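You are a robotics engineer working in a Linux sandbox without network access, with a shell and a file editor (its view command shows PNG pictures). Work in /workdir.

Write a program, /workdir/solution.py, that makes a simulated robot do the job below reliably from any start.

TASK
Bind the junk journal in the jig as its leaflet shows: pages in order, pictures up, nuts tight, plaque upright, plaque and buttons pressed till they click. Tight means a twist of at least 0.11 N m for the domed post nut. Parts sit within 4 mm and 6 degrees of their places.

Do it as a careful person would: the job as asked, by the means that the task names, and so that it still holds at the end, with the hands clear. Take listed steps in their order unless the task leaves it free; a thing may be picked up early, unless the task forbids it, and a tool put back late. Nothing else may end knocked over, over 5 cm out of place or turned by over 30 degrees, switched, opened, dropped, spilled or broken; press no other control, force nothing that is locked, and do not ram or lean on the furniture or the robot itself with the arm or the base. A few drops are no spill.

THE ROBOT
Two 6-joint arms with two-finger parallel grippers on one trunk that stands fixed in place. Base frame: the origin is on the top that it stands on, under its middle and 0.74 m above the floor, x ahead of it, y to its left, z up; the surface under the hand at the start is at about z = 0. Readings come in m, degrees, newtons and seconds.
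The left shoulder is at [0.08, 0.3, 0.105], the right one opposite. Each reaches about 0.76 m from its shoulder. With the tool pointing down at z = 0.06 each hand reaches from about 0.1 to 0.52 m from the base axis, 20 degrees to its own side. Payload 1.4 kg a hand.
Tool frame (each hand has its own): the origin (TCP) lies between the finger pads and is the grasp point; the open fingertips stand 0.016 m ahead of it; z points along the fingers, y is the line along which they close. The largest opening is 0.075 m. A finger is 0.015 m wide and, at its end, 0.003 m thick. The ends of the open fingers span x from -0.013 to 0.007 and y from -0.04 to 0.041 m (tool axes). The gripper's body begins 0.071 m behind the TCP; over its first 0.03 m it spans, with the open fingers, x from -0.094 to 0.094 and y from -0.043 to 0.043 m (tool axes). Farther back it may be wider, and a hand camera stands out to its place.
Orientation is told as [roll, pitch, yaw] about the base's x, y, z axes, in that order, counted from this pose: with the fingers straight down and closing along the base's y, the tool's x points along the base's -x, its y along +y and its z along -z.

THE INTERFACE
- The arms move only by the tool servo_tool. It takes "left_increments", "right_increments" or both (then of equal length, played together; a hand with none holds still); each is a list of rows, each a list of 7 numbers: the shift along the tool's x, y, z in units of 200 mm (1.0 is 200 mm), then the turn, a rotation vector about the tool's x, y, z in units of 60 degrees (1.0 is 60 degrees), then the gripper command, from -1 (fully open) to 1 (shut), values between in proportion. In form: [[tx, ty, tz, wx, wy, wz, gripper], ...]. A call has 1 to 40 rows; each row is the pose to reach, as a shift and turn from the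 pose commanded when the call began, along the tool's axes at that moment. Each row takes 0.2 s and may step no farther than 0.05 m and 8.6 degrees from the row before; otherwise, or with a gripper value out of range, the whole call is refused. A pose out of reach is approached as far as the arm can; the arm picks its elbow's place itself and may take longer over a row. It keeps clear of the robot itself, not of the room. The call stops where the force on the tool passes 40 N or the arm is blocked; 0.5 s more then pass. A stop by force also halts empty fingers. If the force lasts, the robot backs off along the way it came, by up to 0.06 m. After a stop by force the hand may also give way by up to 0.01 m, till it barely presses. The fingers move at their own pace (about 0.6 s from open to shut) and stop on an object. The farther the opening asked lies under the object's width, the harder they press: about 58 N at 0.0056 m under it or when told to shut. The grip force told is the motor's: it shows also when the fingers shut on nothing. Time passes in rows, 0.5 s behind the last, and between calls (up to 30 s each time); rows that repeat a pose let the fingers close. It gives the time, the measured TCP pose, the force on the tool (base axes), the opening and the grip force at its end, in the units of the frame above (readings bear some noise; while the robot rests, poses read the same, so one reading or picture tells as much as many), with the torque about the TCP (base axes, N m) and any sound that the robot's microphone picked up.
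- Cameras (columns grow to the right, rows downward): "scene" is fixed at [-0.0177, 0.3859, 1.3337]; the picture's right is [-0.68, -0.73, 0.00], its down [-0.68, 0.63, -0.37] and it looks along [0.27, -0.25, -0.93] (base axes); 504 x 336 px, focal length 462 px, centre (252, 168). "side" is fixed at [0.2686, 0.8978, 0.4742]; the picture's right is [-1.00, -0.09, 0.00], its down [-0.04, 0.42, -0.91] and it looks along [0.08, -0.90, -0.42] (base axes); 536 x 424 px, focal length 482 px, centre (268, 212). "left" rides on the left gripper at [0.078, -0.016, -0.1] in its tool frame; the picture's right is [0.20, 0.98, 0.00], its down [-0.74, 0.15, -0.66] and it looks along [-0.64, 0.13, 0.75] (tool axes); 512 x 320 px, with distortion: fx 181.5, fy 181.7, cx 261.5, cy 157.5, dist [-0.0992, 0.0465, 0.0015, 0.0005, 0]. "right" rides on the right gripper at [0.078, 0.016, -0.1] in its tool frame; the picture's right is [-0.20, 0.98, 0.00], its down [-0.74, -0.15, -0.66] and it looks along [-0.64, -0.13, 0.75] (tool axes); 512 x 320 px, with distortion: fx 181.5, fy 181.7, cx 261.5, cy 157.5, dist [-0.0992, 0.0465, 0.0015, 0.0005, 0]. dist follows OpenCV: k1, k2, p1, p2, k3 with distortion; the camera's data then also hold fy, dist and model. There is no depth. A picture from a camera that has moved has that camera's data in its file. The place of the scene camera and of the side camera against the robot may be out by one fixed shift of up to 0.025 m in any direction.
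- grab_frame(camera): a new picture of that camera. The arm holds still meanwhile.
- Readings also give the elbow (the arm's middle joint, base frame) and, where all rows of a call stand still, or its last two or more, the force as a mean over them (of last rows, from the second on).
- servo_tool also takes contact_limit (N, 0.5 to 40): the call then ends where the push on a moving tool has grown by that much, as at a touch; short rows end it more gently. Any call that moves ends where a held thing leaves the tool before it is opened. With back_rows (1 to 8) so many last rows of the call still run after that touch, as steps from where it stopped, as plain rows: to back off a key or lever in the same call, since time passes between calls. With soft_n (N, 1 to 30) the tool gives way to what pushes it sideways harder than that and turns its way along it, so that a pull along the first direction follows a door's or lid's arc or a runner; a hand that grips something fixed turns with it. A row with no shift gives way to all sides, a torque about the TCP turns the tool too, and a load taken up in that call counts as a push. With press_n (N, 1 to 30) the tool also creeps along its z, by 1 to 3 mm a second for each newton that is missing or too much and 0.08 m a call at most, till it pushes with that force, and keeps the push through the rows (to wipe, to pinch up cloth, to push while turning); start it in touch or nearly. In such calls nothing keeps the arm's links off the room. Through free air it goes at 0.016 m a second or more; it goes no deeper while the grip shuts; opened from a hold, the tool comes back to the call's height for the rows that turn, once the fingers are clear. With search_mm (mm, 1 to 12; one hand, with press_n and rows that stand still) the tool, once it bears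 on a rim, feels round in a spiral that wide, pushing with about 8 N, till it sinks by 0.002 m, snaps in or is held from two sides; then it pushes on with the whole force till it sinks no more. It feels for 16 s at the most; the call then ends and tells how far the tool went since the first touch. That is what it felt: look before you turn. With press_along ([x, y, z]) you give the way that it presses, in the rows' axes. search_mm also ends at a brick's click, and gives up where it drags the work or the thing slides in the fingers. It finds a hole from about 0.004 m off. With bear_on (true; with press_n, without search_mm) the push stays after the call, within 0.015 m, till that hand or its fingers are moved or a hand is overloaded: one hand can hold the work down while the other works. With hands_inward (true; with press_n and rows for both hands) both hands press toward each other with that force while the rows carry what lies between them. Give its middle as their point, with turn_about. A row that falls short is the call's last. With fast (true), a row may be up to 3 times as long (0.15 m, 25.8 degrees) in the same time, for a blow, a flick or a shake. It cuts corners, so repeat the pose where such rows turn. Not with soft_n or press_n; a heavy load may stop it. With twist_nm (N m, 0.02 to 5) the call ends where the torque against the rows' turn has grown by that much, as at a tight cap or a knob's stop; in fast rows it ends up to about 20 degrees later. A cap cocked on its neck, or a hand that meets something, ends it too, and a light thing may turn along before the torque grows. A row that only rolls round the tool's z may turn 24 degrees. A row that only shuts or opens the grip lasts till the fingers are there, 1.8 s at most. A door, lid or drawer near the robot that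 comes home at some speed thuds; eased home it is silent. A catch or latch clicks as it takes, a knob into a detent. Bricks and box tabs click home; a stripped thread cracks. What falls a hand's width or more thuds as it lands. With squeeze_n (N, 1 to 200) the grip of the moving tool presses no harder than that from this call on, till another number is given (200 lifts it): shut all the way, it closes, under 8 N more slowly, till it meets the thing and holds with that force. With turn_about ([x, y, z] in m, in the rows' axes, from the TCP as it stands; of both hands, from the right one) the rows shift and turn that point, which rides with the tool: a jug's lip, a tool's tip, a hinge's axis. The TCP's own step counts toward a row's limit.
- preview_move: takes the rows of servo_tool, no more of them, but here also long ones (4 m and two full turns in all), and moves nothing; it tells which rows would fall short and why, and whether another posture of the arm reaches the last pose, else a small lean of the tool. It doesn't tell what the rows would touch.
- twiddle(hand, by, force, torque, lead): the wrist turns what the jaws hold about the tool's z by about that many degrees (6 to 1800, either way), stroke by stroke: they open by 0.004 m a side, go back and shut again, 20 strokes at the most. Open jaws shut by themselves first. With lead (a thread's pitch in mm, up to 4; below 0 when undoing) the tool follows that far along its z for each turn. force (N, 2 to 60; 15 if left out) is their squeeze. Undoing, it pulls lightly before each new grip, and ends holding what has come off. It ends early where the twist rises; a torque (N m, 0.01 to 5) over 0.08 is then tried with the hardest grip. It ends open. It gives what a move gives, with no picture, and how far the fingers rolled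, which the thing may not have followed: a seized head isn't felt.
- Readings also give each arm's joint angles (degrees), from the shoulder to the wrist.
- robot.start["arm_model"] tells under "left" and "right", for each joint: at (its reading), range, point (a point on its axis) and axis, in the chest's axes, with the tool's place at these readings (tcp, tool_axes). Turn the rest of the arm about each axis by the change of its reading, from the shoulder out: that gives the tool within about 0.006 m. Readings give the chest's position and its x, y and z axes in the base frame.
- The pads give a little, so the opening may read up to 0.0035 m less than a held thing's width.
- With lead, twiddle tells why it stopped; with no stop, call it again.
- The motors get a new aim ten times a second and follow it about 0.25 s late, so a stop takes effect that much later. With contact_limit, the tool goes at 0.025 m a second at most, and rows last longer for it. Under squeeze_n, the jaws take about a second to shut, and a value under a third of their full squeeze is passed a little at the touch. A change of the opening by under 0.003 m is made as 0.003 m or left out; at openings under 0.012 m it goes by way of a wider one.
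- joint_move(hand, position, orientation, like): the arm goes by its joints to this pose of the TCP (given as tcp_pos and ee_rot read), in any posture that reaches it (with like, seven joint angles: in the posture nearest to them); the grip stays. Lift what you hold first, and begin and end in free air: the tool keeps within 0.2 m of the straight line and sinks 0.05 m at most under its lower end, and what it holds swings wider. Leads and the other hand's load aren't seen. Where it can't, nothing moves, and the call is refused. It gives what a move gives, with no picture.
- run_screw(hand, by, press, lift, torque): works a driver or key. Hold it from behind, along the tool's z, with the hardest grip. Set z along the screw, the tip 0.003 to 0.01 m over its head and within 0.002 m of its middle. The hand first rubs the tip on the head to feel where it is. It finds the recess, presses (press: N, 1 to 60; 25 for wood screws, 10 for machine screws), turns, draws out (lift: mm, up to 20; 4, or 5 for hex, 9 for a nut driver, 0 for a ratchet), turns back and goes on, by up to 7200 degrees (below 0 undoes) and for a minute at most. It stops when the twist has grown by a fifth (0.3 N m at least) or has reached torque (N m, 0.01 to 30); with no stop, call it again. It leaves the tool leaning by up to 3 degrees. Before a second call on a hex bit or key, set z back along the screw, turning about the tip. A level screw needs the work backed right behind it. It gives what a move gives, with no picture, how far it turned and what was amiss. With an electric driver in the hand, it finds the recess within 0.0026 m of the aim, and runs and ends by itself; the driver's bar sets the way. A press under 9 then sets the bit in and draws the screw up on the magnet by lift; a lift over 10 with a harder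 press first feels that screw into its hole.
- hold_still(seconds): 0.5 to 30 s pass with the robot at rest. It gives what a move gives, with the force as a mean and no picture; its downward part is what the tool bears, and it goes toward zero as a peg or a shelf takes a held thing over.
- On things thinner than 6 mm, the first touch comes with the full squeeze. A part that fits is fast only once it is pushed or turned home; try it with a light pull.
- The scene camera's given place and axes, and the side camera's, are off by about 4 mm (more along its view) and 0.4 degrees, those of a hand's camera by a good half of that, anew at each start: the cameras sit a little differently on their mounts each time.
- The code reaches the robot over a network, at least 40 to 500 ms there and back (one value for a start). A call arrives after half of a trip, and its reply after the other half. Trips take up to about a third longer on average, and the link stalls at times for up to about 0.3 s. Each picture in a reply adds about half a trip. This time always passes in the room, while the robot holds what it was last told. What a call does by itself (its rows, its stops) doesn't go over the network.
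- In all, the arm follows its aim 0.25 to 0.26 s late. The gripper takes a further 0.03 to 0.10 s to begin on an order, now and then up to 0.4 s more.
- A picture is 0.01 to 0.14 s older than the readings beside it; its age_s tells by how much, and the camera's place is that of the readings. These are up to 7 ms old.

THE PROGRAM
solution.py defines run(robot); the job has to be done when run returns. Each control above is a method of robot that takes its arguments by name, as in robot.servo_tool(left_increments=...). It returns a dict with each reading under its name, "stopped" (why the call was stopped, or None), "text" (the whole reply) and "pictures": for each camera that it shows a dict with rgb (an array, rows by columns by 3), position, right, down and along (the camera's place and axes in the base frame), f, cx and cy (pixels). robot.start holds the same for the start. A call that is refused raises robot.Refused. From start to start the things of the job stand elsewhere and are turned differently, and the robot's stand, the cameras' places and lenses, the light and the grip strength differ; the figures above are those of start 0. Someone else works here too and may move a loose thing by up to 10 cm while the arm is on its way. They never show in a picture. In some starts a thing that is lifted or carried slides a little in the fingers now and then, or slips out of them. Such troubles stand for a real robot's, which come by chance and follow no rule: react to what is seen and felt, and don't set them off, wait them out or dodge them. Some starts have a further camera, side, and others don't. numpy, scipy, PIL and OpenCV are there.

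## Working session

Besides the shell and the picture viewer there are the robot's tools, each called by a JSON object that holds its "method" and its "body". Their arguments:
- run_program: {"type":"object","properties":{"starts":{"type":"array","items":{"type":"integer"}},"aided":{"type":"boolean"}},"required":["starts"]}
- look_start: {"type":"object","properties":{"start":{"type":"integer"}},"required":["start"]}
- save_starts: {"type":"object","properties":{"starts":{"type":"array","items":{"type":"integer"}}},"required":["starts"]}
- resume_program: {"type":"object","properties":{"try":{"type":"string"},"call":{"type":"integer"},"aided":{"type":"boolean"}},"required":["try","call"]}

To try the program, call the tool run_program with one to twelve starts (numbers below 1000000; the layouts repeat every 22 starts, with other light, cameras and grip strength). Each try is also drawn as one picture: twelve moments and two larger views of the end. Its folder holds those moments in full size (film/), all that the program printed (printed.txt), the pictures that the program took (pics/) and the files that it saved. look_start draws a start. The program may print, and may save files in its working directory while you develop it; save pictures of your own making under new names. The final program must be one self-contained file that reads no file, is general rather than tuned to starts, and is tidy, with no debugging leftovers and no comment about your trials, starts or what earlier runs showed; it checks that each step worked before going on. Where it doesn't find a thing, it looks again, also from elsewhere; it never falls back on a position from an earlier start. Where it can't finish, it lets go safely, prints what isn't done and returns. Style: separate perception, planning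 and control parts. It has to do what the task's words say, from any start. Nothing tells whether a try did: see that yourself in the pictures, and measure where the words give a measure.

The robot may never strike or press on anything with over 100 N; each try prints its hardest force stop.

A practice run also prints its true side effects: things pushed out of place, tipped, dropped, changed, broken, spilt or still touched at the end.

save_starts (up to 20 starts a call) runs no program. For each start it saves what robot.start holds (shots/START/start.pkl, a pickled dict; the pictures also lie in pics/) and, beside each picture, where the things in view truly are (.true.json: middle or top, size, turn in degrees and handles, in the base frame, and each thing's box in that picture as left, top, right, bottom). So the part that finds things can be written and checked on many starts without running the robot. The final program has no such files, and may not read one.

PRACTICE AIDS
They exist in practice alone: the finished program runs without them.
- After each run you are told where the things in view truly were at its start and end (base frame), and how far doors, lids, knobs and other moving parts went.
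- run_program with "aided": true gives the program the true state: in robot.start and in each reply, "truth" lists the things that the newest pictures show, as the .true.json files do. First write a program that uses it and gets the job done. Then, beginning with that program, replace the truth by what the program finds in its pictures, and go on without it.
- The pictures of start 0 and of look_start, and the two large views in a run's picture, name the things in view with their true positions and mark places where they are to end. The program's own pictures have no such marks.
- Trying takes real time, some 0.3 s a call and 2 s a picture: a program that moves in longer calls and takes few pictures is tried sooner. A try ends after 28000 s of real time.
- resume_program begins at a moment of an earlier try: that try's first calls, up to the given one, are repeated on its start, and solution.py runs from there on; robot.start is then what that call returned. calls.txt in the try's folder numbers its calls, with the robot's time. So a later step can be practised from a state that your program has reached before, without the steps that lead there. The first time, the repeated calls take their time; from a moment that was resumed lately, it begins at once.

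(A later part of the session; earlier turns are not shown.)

```bash
cd /workdir; cat src/e_plans.py; cat dev.py; cat t11.py
```

```text
# =============================================================================
# Planning: obstacles, places to look from, and holds on the sheets
# =============================================================================

SHEET_OPENING = 0.014
STAND_OFF = 0.04
SLOT_LIFT = 0.028
HAND_GAP = 0.022


def obstacles(bench, open_jig=False, open_rack=False, without_slot=None, floor=0.022):
    """Boxes round all that stands on the table; `floor` covers the small things that lie about."""
    x, y = bench.jig[:2, 3]
    slope = turn(Y, -55)
    boxes = [Box(pose((0, 0, floor - 1)), (5, 5, 1)),
             Box(pose((0, y - 1.565, 0)), (5, 1, 5)),
             Box(pose((0, 0, 0.5)), (0.05, 0.05, 0.5)),
             Box(pose((x + 0.19, y + 0.51, 0) + slope @ (0.17, 0, -0.05), slope), (0.17, 0.7, 0.05)),
             Box(pose((x + 0.05, y + 0.44, 0)), (0.14, 0.085, 0.05)),
             Box(pose((x, y + 0.78, 0)), (0.11, 0.19, 0.1)),
             Box(bench.jig, (*JIG_SIZE[:2] / 2, stack_top(bench.laid) if open_jig else POST_TOP + 0.006))]
    rise = turn(Y, -np.degrees(np.arctan(SLOT_RISE / SLOT_PITCH)))
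    if bench.rack is None:
        return boxes + [Box(pose((x + 0.03, y - 0.25, 0)), (0.24, 0.16, 0.19))]
    boxes.append(Box(bench.rack @ pose((0, 0, RACK_SIZE[2]), rise) @ pose(-0.05 * Z), (0.147, 0.058, 0.05)))
    if open_rack:
        boxes += [Box(bench.sheet_in(slot), sheet_size(SLOTS[slot]) / 2) for slot in bench.leans if slot != without_slot]
    elif bench.leans:
        first, last = (slot_pose(slot)[:3, 3] for slot in (min(bench.leans), max(bench.leans)))
        boxes.append(Box(bench.rack @ pose((first + last) / 2, rise), (norm(last - first) / 2 + 0.022, 0.051, 0.072)))
    return boxes


def sheet_balls(name, T):
    """Balls that cover a sheet with the pose T."""
    x, y = sheet_size(name)[:2] / 2 - 0.007
    return placed(T, np.array([(a, b, 0, 0.01) for a in np.linspace(-x, x, 7) for b in np.linspace(-y, y, 5)]))


def effort(a, b):
    """How far apart postures are, in units of about a quarter turn."""
    return np.linalg.norm((a - b) * [1, 1, 1, 0.7, 0.7, 0.5], axis=-1) / 90


def blocked(eyes, points, balls):
    """For each eye (n, 3) and point (n, k, 3): whether a ball stands between them."""
    rays, centres = points - eyes[:, None], balls[:, :3] - eyes[:, None]
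    length = np.linalg.norm(rays, axis=-1, keepdims=True)
    along = rays @ centres.transpose(0, 2, 1) / length
    inside = balls[:, 3] ** 2 - (centres ** 2).sum(-1)[:, None] + along ** 2
    return ((inside > 0) & (along > 0.03) & (along < length)).any(-1)


def viewpoints(space, points, towards, cone, distances, margin=0.025, seed=0, count=4000):
    """Postures from which the hand's camera sees the points from about `towards`, and the merit of each."""
    rng, model, centre = np.random.default_rng(seed), space.model, np.mean(points, 0)
    away = unit(rng.normal(size=(8 * count, 3)) + unit(towards) * 45 / cone)
    away = away[away @ unit(towards) > np.cos(np.radians(cone))][:count]
    n = len(away)
    across = unit(np.cross(away, rng.normal(size=(n, 3))))
    facing = np.stack([across, np.cross(-away, across), -away], -1)
    distance = rng.uniform(*distances, n)
    cameras = pose(centre + away * distance[:, None],
                   facing @ turns(0, -rng.uniform(-5, 30, n)) @ turns(1, rng.uniform(-38, 38, n)))
    q = model.joints(cameras @ inverse(model.mount))
    keep = joint_room(q) > 4
    q, cameras, away, distance = q[keep], cameras[keep], away[keep], distance[keep]
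    local = (points - cameras[:, None, :3, 3]) @ cameras[:, :3, :3]
    seen = (np.abs(local[..., :2]) < local[..., 2:] * [1.35, 0.85]).all(-1)
    seen &= ~blocked(np.zeros((len(q), 3)), local, placed(inverse(model.mount), space.carried))
    merit = 0.6 * away @ unit(towards) - 0.4 * np.log(distance / distances[0]) + np.minimum(joint_room(q), 15) / 50
    best = np.argsort(-merit - 3 * seen.mean(1))[:300]
    q, eyes, seen, merit = q[best], cameras[best, :3, 3], seen[best], merit[best]
    if space.other_balls is not None:
        seen &= ~blocked(eyes, np.broadcast_to(points, seen.shape + (3,)), space.other_balls)
    free = space.clearance(q) > margin
    return q[free], (merit + 3 * seen.mean(1))[free]


def edge_hold(point, angle, side):
    """Tool pose in a sheet's frame for a pinch at `point`; the fingers come from the direction `angle`."""
    c, s = np.cos(np.radians(angle)), np.sin(np.radians(angle))
    z, x = np.array([-c, -s, 0]), side * np.array([-s, c, 0])
    return pose((*point, 0), np.stack([x, np.cross(z, x), z], 1))


def edge_holds(name):
    """Pinches all round a sheet."""
    x, y = sheet_size(name)[:2] / 2 - 0.004
    places = [((a, side * y), side * 90) for side in (-1, 1) for a in (-0.048, -0.025, 0, 0.025, 0.04, 0.052)]
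    places += [((side * x, b), 90 - side * 90) for side in (-1, 1) for b in (-0.032, 0, 0.032)]
    return np.array([edge_hold(point, outward + slant, side)
                     for point, outward in places for slant in range(-40, 41, 10) for side in (-1, 1)])


def backed(T, distance=STAND_OFF):
    return T @ pose(-distance * Z)


def ease(space, poses, enough=0.02):
    """How well the arm takes each row of poses (n, k, 4, 4): 1 is with room to spare, below 0 is not at all."""
    q = space.model.joints(poses)
    result = np.minimum((joint_room(q).min(1) - 2) / 12, 1)
    result[np.abs(np.diff(np.nan_to_num(q), axis=1)).max((1, 2), initial=0) > 60] = -1
    able = result > 0
    if able.any():
        gap = space.clearance(q[able].reshape(-1, 6)).reshape(able.sum(), -1).min(1) / enough
        result[able] = np.minimum(result[able], gap) + 0.1 * np.minimum(gap, 2)
    return result


def slim(balls):
    """A hand's balls with the fingers counted as thinner, for work in which they must come near things."""
    balls = balls.copy()
    balls[:2 * len(FINGER_BALLS), 3] -= 0.007
    return balls


class Hold(NamedTuple):
    """A hand and its tool's pose in the frame of the thing that it holds."""
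    hand: str
    T: np.ndarray


def post_boxes(bench):
    return [Box(bench.jig @ pose(hole), (0.002, 0.002, POST_TOP)) for hole in HOLES]


def pick_options(model, bench, slot):
    """Ways to take a sheet from the rack: merit, hold, and the sheet's way out in its own frame."""
    name, sheet, holds = SLOTS[slot], bench.sheet_in(slot), edge_holds(SLOTS[slot])
    boxes = obstacles(bench, open_jig=True, open_rack=True, without_slot=slot) + post_boxes(bench)
    hand, lift = slim(hand_balls(model.hand, SHEET_OPENING)), pose(SLOT_LIFT * X)
    space = Space(model, hand, boxes)
    merits = ease(space, np.stack([backed(sheet @ holds), sheet @ holds, sheet @ lift @ holds], 1))
    exits = pose([(0.16, 0, 0), (0.12, 0.115, 0), (0.07, 0.115, 0), (0.12, -0.115, 0), (0.07, -0.115, 0)])
    halfway = pose((exits[:, :3, 3] + lift[:3, 3]) / 2)
    options = []
    for k in np.argsort(-merits)[:min(30, (merits > 0).sum())]:
        space.carried = np.vstack([hand, sheet_balls(name, inverse(holds[k])) - [0, 0, 0, 0.007]])
        out = ease(space, sheet @ np.stack([halfway, exits], 1) @ holds[k])
        if out.max() > 0:
            merit = min(merits[k], out.max() + 0.2) - norm(holds[k, :3, 3])
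            options.append((merit, Hold(model.hand, holds[k]), [lift, exits[np.argmax(out)]]))
    return options


def over_posts(bench, name, height, tilt):
    """Pose of a sheet with its holes on the posts' lines and its underside there at that height, in the mean."""
    hinge = HOLES.mean(0)
    R = turn(Y, tilt[1]) @ turn(X, tilt[0])
    return bench.jig @ pose(hinge + height * Z, R) @ pose(sheet_size(name)[2] / 2 * Z - hinge)


def stagger(tilt):
    """How far each hole of a tilted sheet lies above or below their mean."""
    return abs(np.sin(np.radians(tilt[1]))) * HOLES[1, 0]


def release_height(bench, tilt):
    return max(POST_TOP - 0.007, stack_top(bench.laid) + 0.012) - stagger(tilt)


def lay_options(model, bench, name):
    """Ways to bring a sheet onto the posts: merit, hold, and the sheet's tilt about x and y."""
    x, y = sheet_size(name)[:2] / 2 - 0.004
    ways = [((-0.004 * side + 0.008 * np.sin(np.radians(angle - 90)), y), angle, side)
            for angle in range(50, 146, 5) for side in (-1, 1)]
    ways += [((-x, b), angle, side) for b in (-0.02, 0.012) for angle in range(130, 231, 10) for side in (-1, 1)]
    holds = np.array([edge_hold(*way) for way in ways])
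    space = Space(model, slim(hand_balls(model.hand, SHEET_OPENING)), obstacles(bench, open_jig=True) + post_boxes(bench))
    options = []
    for pitch in (0.0, 2.5, 5.0):
        spare = release_height(bench, (0, pitch)) - x * np.sin(np.radians(pitch)) - stack_top(bench.laid) - 0.001
        tilt = (min(10.0, np.degrees(spare / (y + 0.042))), pitch)
        low, high = (over_posts(bench, name, z, tilt) @ holds for z in (release_height(bench, tilt), POST_TOP + 0.03))
        merits = ease(space, np.stack([high, low, backed(low, 0.03)], 1), 0.008)
        merits -= pitch / 25 + 3 * np.abs(holds[:, 0, 3]) + 0.1 * np.abs(holds[:, 0, 2])
        options += [(merit, Hold(model.hand, T), tilt) for merit, T in zip(merits, holds) if merit > -0.3 and spare >= 0]
    return options


def hand_room(hold, others):
    """Gap between a hand on a sheet and the other hand at each of the other holds, also as they come and go."""
    mine = np.vstack([placed(T, hand_balls(hold.hand, 0.02)) for T in (hold.T, backed(hold.T))])
    theirs = hand_balls(other(hold.hand), 0.02)
    return np.minimum(ball_gap(placed(others, theirs), mine), ball_gap(placed(backed(others), theirs), mine))


def passes_needed(hold, wanted):
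    if hold.hand == wanted.hand:
        return 2
    return 1 if hand_room(hold, wanted.T) > HAND_GAP else 3


def plan_sheet(models, bench, slot):
    """The pick and the lay that together suit a sheet best."""
    picks = sorted((o for hand in HANDS for o in pick_options(models[hand], bench, slot)), key=lambda o: -o[0])
    lays = sorted((o for hand in HANDS for o in lay_options(models[hand], bench, SLOTS[slot])), key=lambda o: -o[0])
    if not picks or not lays:
        raise Trouble(f"the {SLOTS[slot]} sheet is out of reach")
    best, most = None, -np.inf
    for pick, lay in itertools.product(picks, lays[:40]):
        if min(pick[0], 0.9) + lay[0] - 0.15 > most:
            merit = min(pick[0], 0.9) + lay[0] - 0.15 * passes_needed(pick[1], lay[1])
            if merit > most:
                best, most = (pick[1:], lay[1:]), merit
    return best


def next_holds(name, hold, wanted):
    """Holds for the free hand that bring the sheet one pass nearer to the wanted hold."""
    passes = passes_needed(hold, wanted)
    if passes == 1:
        return wanted.T[None]
    holds = edge_holds(name)
    room = hand_room(hold, holds)
    if passes == 2:
        room = np.minimum(room, hand_room(wanted, holds))
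    return holds[room >= min(room.max(), 0.045)]


def plan_pass(models, bench, name, hold, holds, near, seed=0):
    """A pose of the sheet at which the free hand can take it with one of `holds`, and that hold."""
    rng, count, boxes = np.random.default_rng(seed), 30000, obstacles(bench)
    giver, taker = hold.hand, other(hold.hand)
    middle = np.array([0.3, 0.5 * bench.jig[1, 3] - 0.03, 0.25])
    attitudes = Rotation.random(count, random_state=seed).as_matrix()
    sheets = pose(middle + rng.normal(size=(count, 3)) * [0.04, 0.05, 0.04], attitudes)
    sheets = sheets[joint_room(models[giver].joints(sheets @ hold.T)) > 8]
    chosen = holds[rng.integers(len(holds), size=len(sheets))]
    q = {hand: models[hand].joints(np.stack([backed(sheets @ T), sheets @ T], 1))
         for hand, T in ((giver, hold.T), (taker, chosen))}
    room = np.minimum(*(joint_room(q[hand]).min(1) for hand in HANDS))
    merit = np.minimum(room, 22) / 22 - 3 * np.linalg.norm(chosen[:, :3, 3], axis=1) \
        - 0.25 * sum(effort(q[hand][:, 1], near[hand]) for hand in HANDS)
    hands = {hand: hand_balls(hand, 0.02) for hand in HANDS}
    for k in np.argsort(-np.where(room > 6, merit, -99))[:min(200, (room > 6).sum())]:
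        giving = np.vstack(arm_balls(models[giver], q[giver][k, 1], hands[giver]))
        if (min(box.gap(sheet_balls(name, sheets[k])) for box in boxes) > 0.03
                and Space(models[giver], hands[giver], boxes).clearance(q[giver][k]).min() > 0.025
                and Space(models[taker], hands[taker], boxes).clearance(q[taker][k]).min() > 0.025
                and Space(models[taker], hands[taker], [], giving).clearance(q[taker][k]).min() > HAND_GAP - 0.003):
            return sheets[k], Hold(taker, chosen[k])
    raise Trouble(f"no place to pass the {name} sheet from hand to hand")
"""development helpers (not part of the final program)"""
import os,re,pickle,json,time,glob
import numpy as np
np.set_printoptions(precision=4,suppress=True,linewidth=170)
def load(ns,*parts):
    for f in sorted(glob.glob('/workdir/src/*.py')):
        if not parts or os.path.basename(f)[0] in parts: exec(compile(open(f).read(),f,'exec'),ns)
def start_no(): return int(re.search(r'start(\d+)',os.getcwd()).group(1))
JIG={0:(.315,.135),1:(.245,.05),2:(.355,.15),3:(.335,.15),4:(.285,.095),5:(.33,.165),6:(.335,-.275),7:(.30,-.275),8:(.31,.16),9:(.345,.145),10:(.275,.10),11:(.29,.17),12:(.27,.085),13:(.325,.03),14:(.325,-.17),15:(.28,-.255),16:(.34,.05),17:(.315,.145),18:(.29,.135),19:(.33,.04),20:(.275,.085),21:(.29,.15)}
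def truth(s): return json.load(open(f'/workdir/shots/{28 if s%22==6 else s%22}/pics/000_scene.true.json'))['things']
def draw(fit,scale=3,crop=True,pad=15,vi=0):
    import cv2
    v=fit.views[vi];im=cv2.resize(np.clip(v.rgb,0,255).astype(np.uint8)[...,::-1],None,fx=scale,fy=scale,interpolation=cv2.INTER_CUBIC).copy()
    k=0;UV=None
    for e in fit.edges:
        s=fit.support[k:k+len(e)] if len(fit.offsets) else np.zeros(len(e));k+=len(e)
        if e.view is not v: continue
        T=fit.T;UV=v.project(e.local@T[:3,:3].T+T[:3,3])
        for (u,w),q in zip(UV,s): cv2.circle(im,(int((u+.5)*scale),int((w+.5)*scale)),1,(0,255,0) if q>.3 else (0,0,255),-1)
    if crop and UV is not None:
        a=np.maximum(UV.min(0)-pad,0)*scale;b=(UV.max(0)+pad)*scale;im=im[int(a[1]):int(b[1]),int(a[0]):int(b[0])]
    return im
def sheet(ims,out,cols=4,size=(400,300),labels=None):
    import cv2
    rows=-(-len(ims)//cols);M=np.zeros((rows*size[1],cols*size[0],3),np.uint8)
    for k,im in enumerate(ims):
        if im is None or not im.size: continue
        s=min(size[0]/im.shape[1],size[1]/im.shape[0]);im=cv2.resize(im,(max(1,int(im.shape[1]*s)),max(1,int(im.shape[0]*s))),interpolation=cv2.INTER_AREA if s<1 else cv2.INTER_CUBIC)
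        y,x=k//cols*size[1],k%cols*size[0];M[y:y+im.shape[0],x:x+im.shape[1]]=im
        if labels:
            for c,t in(((0,0,0),3),((0,255,255),1)): cv2.putText(M,str(labels[k]),(x+2,y+13),0,.45,c,t)
    cv2.imwrite(out,M)
class Rec:
    """records all calls and replies"""
    def __init__(s,robot): s.r=robot;s.start=robot.start;s.Refused=robot.Refused;s.log=[('start',{},robot.start)]
    def __getattr__(s,n):
        def f(**k):
            r=getattr(s.r,n)(**k);s.log.append((n,k,r));return r
        return f
    def save(s): pickle.dump(s.log,open('rec.pkl','wb'))
import dev,pickle,time,sys;dev.load(globals())
JG=pickle.load(open('/tmp/jigs.pkl','rb'));st=pickle.load(open('shots/0/start.pkl','rb'))
M={h:ArmModel(h,inverse(forward(h,joints_read(h,st)))@told_pose(st['pictures'][h])) for h in HANDS}
def bench_of(s):
    b=Bench(pose([*JG[s][:2],0]));P=sorted([t for t in dev.truth(s) if 'page' in t['name']],key=lambda t:t['centre'][2]);b.rack=flat_pose([*P[5]['centre'][:2],0],P[5]['yaw']+90)@pose([-.007,0,0]);return b
def ds(G): return f"{G[0,3]*1e3:.0f},{G[1,3]*1e3:.0f}@{np.degrees(np.arctan2(-G[1,2],-G[0,2])):.0f}{'+' if G[2,1]<0 else '-'}"
if __name__=='__main__':
  for s in JG:
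    b=bench_of(s);o=f'{s:2d}';t=time.time()
    for n,name in enumerate(LEAFLET_ORDER):
        slot=min(k for k in b.leans if SLOTS[k]==name)
        if n in(0,1,2,10):
            o+=f' |{slot} '
            try:
                (H,ex),(W,tilt)=plan_sheet(M,b,slot);q=M[W.hand].joints(over_posts(b,name,.066,tilt)@W.T)
                o+=f'{H.hand[0]}{ds(H.T)}'
                while H.hand!=W.hand or apart(H.T,W.T)[0]>1e-6:
                    T,H=plan_pass(M,b,name,H,next_holds(name,H,W),{'left':np.array([20,10,100,30,90,0]),'right':np.array([30,10,100,30,90,0])});o+='>'
                o+=f'{W.hand[0]}{ds(W.T)} {tilt[0]:.0f}/{tilt[1]:.0f}({joint_room(q):.0f})'
            except Trouble as e: o+=' !'+str(e)[:8]
        del b.leans[slot];b.laid.append(name)
    print(o,round(time.time()-t,1))
```

View /workdir/start0/pics/000_scene.png

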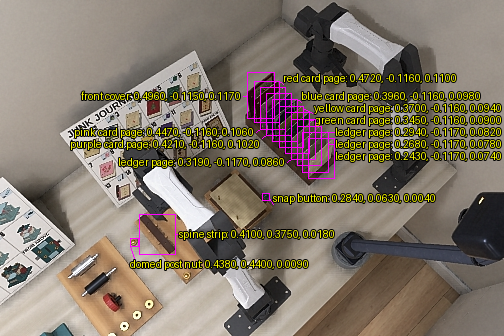

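```bash
cd /workdir; cat solution.py; cat t10.py; cat lib0.py | head -80; ls runs
```

```text
import sys,os;sys.path.insert(0,'/workdir')
import dev,pickle,time
dev.load(globals(),'a','d')
import lib0
from x_old import world,Bot
D=[]
def run(robot):
    robot=dev.Rec(robot)
    try: go(robot)
    finally: robot.save();pickle.dump(D,open('steps.pkl','wb'))
def go(robot):
    s=dev.start_no();b=Bot(robot);b.W=world(s);t0=time.time();J=np.array([*dev.JIG[s%22],.12]);rng=np.random.default_rng(s)
    b.cmd={h:b.T(h) for h in HANDS};h='left'
    b.sync(h);b.grip(h,0)
    a=np.radians(205);z=np.array([-np.sin(a),np.cos(a),0]);x=np.array([np.cos(a),np.sin(a),0])
    T=pose(J+[0,.044,0],turn(X,8)@np.stack([x,np.cross(z,x),z],1));q0=joints_for(h,T);print(q0)
    b.go(h,q0);q=q0.copy()
    def rd(tag): D.append((tag,q.copy(),b.st))
    def mv(tag,Ts):
        nonlocal q
        b.follow(h,Ts);q=joints_for(h,Ts[-1]);rd(tag)
    T0=forward(h,q0)
    for n in range(6):
        mv('A',[shifted(T0,[.003,0,0])]);mv('B',[T0])
    for n in range(6):
        mv('A5',[shifted(T0,[.003*k/5,0,0]) for k in range(1,6)]);mv('B5',[shifted(T0,[.003*k/5,0,0]) for k in range(4,-1,-1)])
    for n in range(5):
        mv('up',[shifted(T0,[0,0,.03])]);mv('hover',[shifted(T0,[0,0,.03-.005*k]) for k in range(1,7)]);mv('down',[shifted(T0,[0,0,-.001*k]) for k in range(1,11)])
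    mv('B',[T0])
    for n in range(14): mv('ramp1',[forward(h,q+[0,.1,0,0,0,0])])
    for n in range(20): mv('ramp2',[forward(h,q-[0,.1,0,0,0,0])])
    print(time.time()-t0)
import dev,pickle,time;dev.load(globals())
ims=[];lab=[];out={}
for s in list(range(6))+list(range(7,22))+[28]:
    st=pickle.load(open(f'shots/{s}/start.pkl','rb'));t=time.time()
    B=np.vstack([np.vstack(arm_balls(ArmModel(h,np.eye(4)),joints_read(h,st),hand_balls(h,.075))) for h in HANDS])
    v=View(st['pictures']['scene'],told_pose(st['pictures']['scene']),B)
    F=[Fit([v],jig_shape(),T,freedoms([.006,.006,0],[0,0,2]),behind=TABLE).search(300) for T in scan(v,jig_shape(),((.15,.45),(-.36,.24)),[0],TABLE,pixels=3)]
    F.sort(key=lambda f:-f.support.sum());f=F[0];t1=time.time();J=f.T[:3,3];A=dict.fromkeys(range(11),6)
    G=[Fit([v],rack_shape(A),T,freedoms([.008,.008,.003],[0,0,4]),behind=TABLE).search(300) for T in scan(v,rack_shape(A),((J[0]-.1,J[0]+.19),(J[1]-.3,J[1]-.16)),range(-30,31,6),TABLE)]
    G.sort(key=lambda f:-f.support.sum());g=G[0]
    P=sorted([t for t in dev.truth(s) if 'page' in t['name']],key=lambda t:t['centre'][2]);R=flat_pose([*P[5]['centre'][:2],0],P[5]['yaw']+90)@pose([-.007,0,0])
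    print(s,J[:2].round(3),[f'{x.match:.2f}/{len(x.support)}' for x in F[:2]],[f'{x.match:.2f}/{len(x.support)}' for x in G[:2]],(g.T-R)[:2,3].round(3),round(yaw_of(g.T)-yaw_of(R),1),'rel',(g.T[:2,3]-J[:2]).round(3),round(t1-t,1),round(time.time()-t1,1))
    v.T=pose(R[:3,3]-g.T[:3,3])@v.T;out[s]=J+R[:3,3]-g.T[:3,3]
    im,ok,_=v.plan(pose([out[s][0]+.05,out[s][1]+.05,0]),(.35,.7),.003);ims.append(im[::-1,::-1,::-1].astype(np.uint8));lab.append(s)
pickle.dump(out,open('/tmp/jigs.pkl','wb'));dev.sheet(ims,'v/a.png',4,(467,235),lab)
import numpy as np, pickle, cv2, time
from scipy.spatial.transform import Rotation as Rot
np.set_printoptions(precision=4,suppress=True,linewidth=160)
R0=np.diag([-1.,1,-1])
X,Y,Z=np.eye(3)
def rpy2R(rpy): return Rot.from_euler('xyz',rpy,degrees=True).as_matrix()@R0
def R2rpy(R): return Rot.from_matrix(R@R0.T).as_euler('xyz',degrees=True)
def rv(v): return Rot.from_rotvec(v).as_matrix()
def vr(R): return Rot.from_matrix(R).as_rotvec()
def rot(ax,deg): return rv(np.array(ax,float)/np.linalg.norm(ax)*np.radians(deg))
def unit(v): v=np.array(v,float); return v/np.linalg.norm(v)
def frame(z,y):
    z=unit(z);y=unit(np.array(y,float)-np.dot(y,z)*z);return np.stack([np.cross(y,z),y,z],1)
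RH=np.array([[0,0,1.],[0,1,0],[-1,0,0]])
SG={'left':-1,'right':1}
LIM=np.array([[-148,173],[-88,118],[2,175],[-88,88],[2,178],[-118,118]],float)
L1=.264;L2=np.hypot(.245,.06);A2=np.degrees(np.arctan2(.06,.245))
def fk(side,q,full=False):
    s=SG[side];R1=rot(Z,s*q[0]);p=np.array([.06,-.3*s,.105])+R1@[.02,0,0];P=[p]
    R=R1@rot(Y,q[1]);p=p+R@[0,0,L1];P.append(p)
    R=R@rot(Y,q[2]-90);p=p+R@[.245,0,.06];P.append(p)
    R=R@rot(Y,q[3]);p=p+R@[.074,0,0];P.append(p)
    R=R@rot(Z,-s*(q[4]-90))@rot(X,s*q[5])@RH
    p=p+R@[.044,0,.1662]
    return (p,R,np.array(P)) if full else (p,R)
def ik(side,p,R):
    s=SG[side];W=p-R@[.044,0,.1662]-[.06,-.3*s,.105]
    a=np.degrees(np.arctan2(W[1],W[0]));M=rot(Z,-a)@R@RH.T
    pit,yw,rl=Rot.from_matrix(M).as_euler('YZX',degrees=True)
    r=np.hypot(W[0],W[1])-.02-.074*np.cos(np.radians(pit));h=W[2]+.074*np.sin(np.radians(pit))
    D=np.hypot(r,h);c=(D*D-L1*L1-L2*L2)/(2*L1*L2)
    if abs(c)>1: return None
    b=np.arccos(c);q2=np.degrees(np.arctan2(r,h)-np.arctan2(L2*np.sin(b),L1+L2*np.cos(b)))
    q3=np.degrees(b)+A2
    q4=(pit-q2-q3+90+180)%360-180
    return np.array([s*a,q2,q3,q4,90-s*yw,s*rl])
def margin(q): return -99 if q is None else float(np.min(np.minimum(q-LIM[:,0],LIM[:,1]-q)))
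CAM={'left':(np.array([.078,-.016,-.1]),np.array([[.2,.98,0],[-.74,.15,-.66],[-.64,.13,.75]]).T),
     'right':(np.array([.078,.016,-.1]),np.array([[-.2,.98,0],[-.74,-.15,-.66],[-.64,-.13,.75]]).T)}
class Bot:
    def __init__(s,robot):
        s.r=robot;s.st=robot.start;s.g={'left':-1,'right':-1};s.log=[];s.n=0
    def pose(s,h): return np.array(s.st[h+'_tcp_pos']),rpy2R(s.st[h+'_ee_rot'])
    def q(s,h): return np.array(s.st[h+'_joint angles'])[[0,1,3,4,5,6]]
    def rows(s,h,rows,**kw):
        s.st=s.r.servo_tool(**{h+'_increments':[[float(x) for x in r] for r in rows]},**kw)
        if s.st['stopped']: print('STOP',h,s.st['stopped'])
        return s.st
    def path(s,h,poses,**kw):
        p0,Rr=s.pose(h)
        rows=[list(Rr.T@(p-p0)/.2)+list(np.degrees(vr(Rr.T@R))/60)+[s.g[h]] for p,R in poses]
        return s.rows(h,rows,**kw)
    def line(s,h,p,R=None,step=.03,ang=7,**kw):
        p0,Rr=s.pose(h);R=Rr if R is None else R;p=np.array(p,float)
        w=vr(Rr.T@R);n=int(min(40,max(1,np.ceil(np.linalg.norm(p-p0)/step),np.ceil(np.degrees(np.linalg.norm(w))/ang))))
        return s.path(h,[(p0+(p-p0)*t,Rr@rv(w*t)) for t in np.arange(1,n+1)/n],**kw)
    def jline(s,h,p,R):
        q0=s.q(h);q1=ik(h,np.array(p,float),R);assert margin(q1)>0,q1
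        n=2
        while 1:
            P=[fk(h,q0+(q1-q0)*t) for t in np.arange(n+1)/n]
            if all(np.linalg.norm(a[0]-b[0])<.04 and np.linalg.norm(vr(a[1].T@b[1]))<np.radians(7.5) for a,b in zip(P,P[1:])):break
            n+=1
        for i in range(1,n+1,36): s.path(h,P[i:i+36])
    def grip(s,h,w,**kw):
        s.g[h]=float(np.clip(1-2*w/.075,-1,1));return s.rows(h,[[0]*6+[s.g[h]]]*2,**kw)
    def pic(s,c,tag=''):
        d=s.r.grab_frame(camera=c);p=d['pictures'][c]
        s.log.append(dict(cam=c,tag=tag,pic=p,st={k:v for k,v in {**s.st,**d}.items() if k not in('pictures','text')}))
        cv2.imwrite(f'my{s.n:03d}_{c}_{tag}.png',p['rgb'][...,::-1]);s.n+=1
        return p
    def save(s): pickle.dump(s.log,open('log.pkl','wb'))
    def show(s,h,tag=''):
        print(tag,h,s.st[h+'_tcp_pos'],s.st[h+'_ee_rot'],'F',s.st[h+'_wrist_force'],'T',s.st[h+'_wrist_torque'],'o',s.st[h+'_opening'],s.st[h+'_gripper_force'],'q',s.q(h),'t',s.st['time_s'])
def campose(h,c,target,up):
    """tool pose that puts the camera at c looking at target, picture-down toward `up`"""
    z=unit(np.array(target)-c);y=unit(np.array(up,float)-np.dot(up,z)*z);Rc=np.stack([np.cross(y,z),y,z],1)
    t,Rt=CAM[h];Rt=Rot.from_matrix(Rt).as_matrix();R=Rc@Rt.T
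    return np.array(c)-R@t,R
def look(h,c,target,minz=.03,off=24,q0=None,prefer=None):
002_start1
004_start0
005_start0
006_start0
006_start1
006_start14
006_start7
007_start0
007_start7
008_start0
009_start0
```

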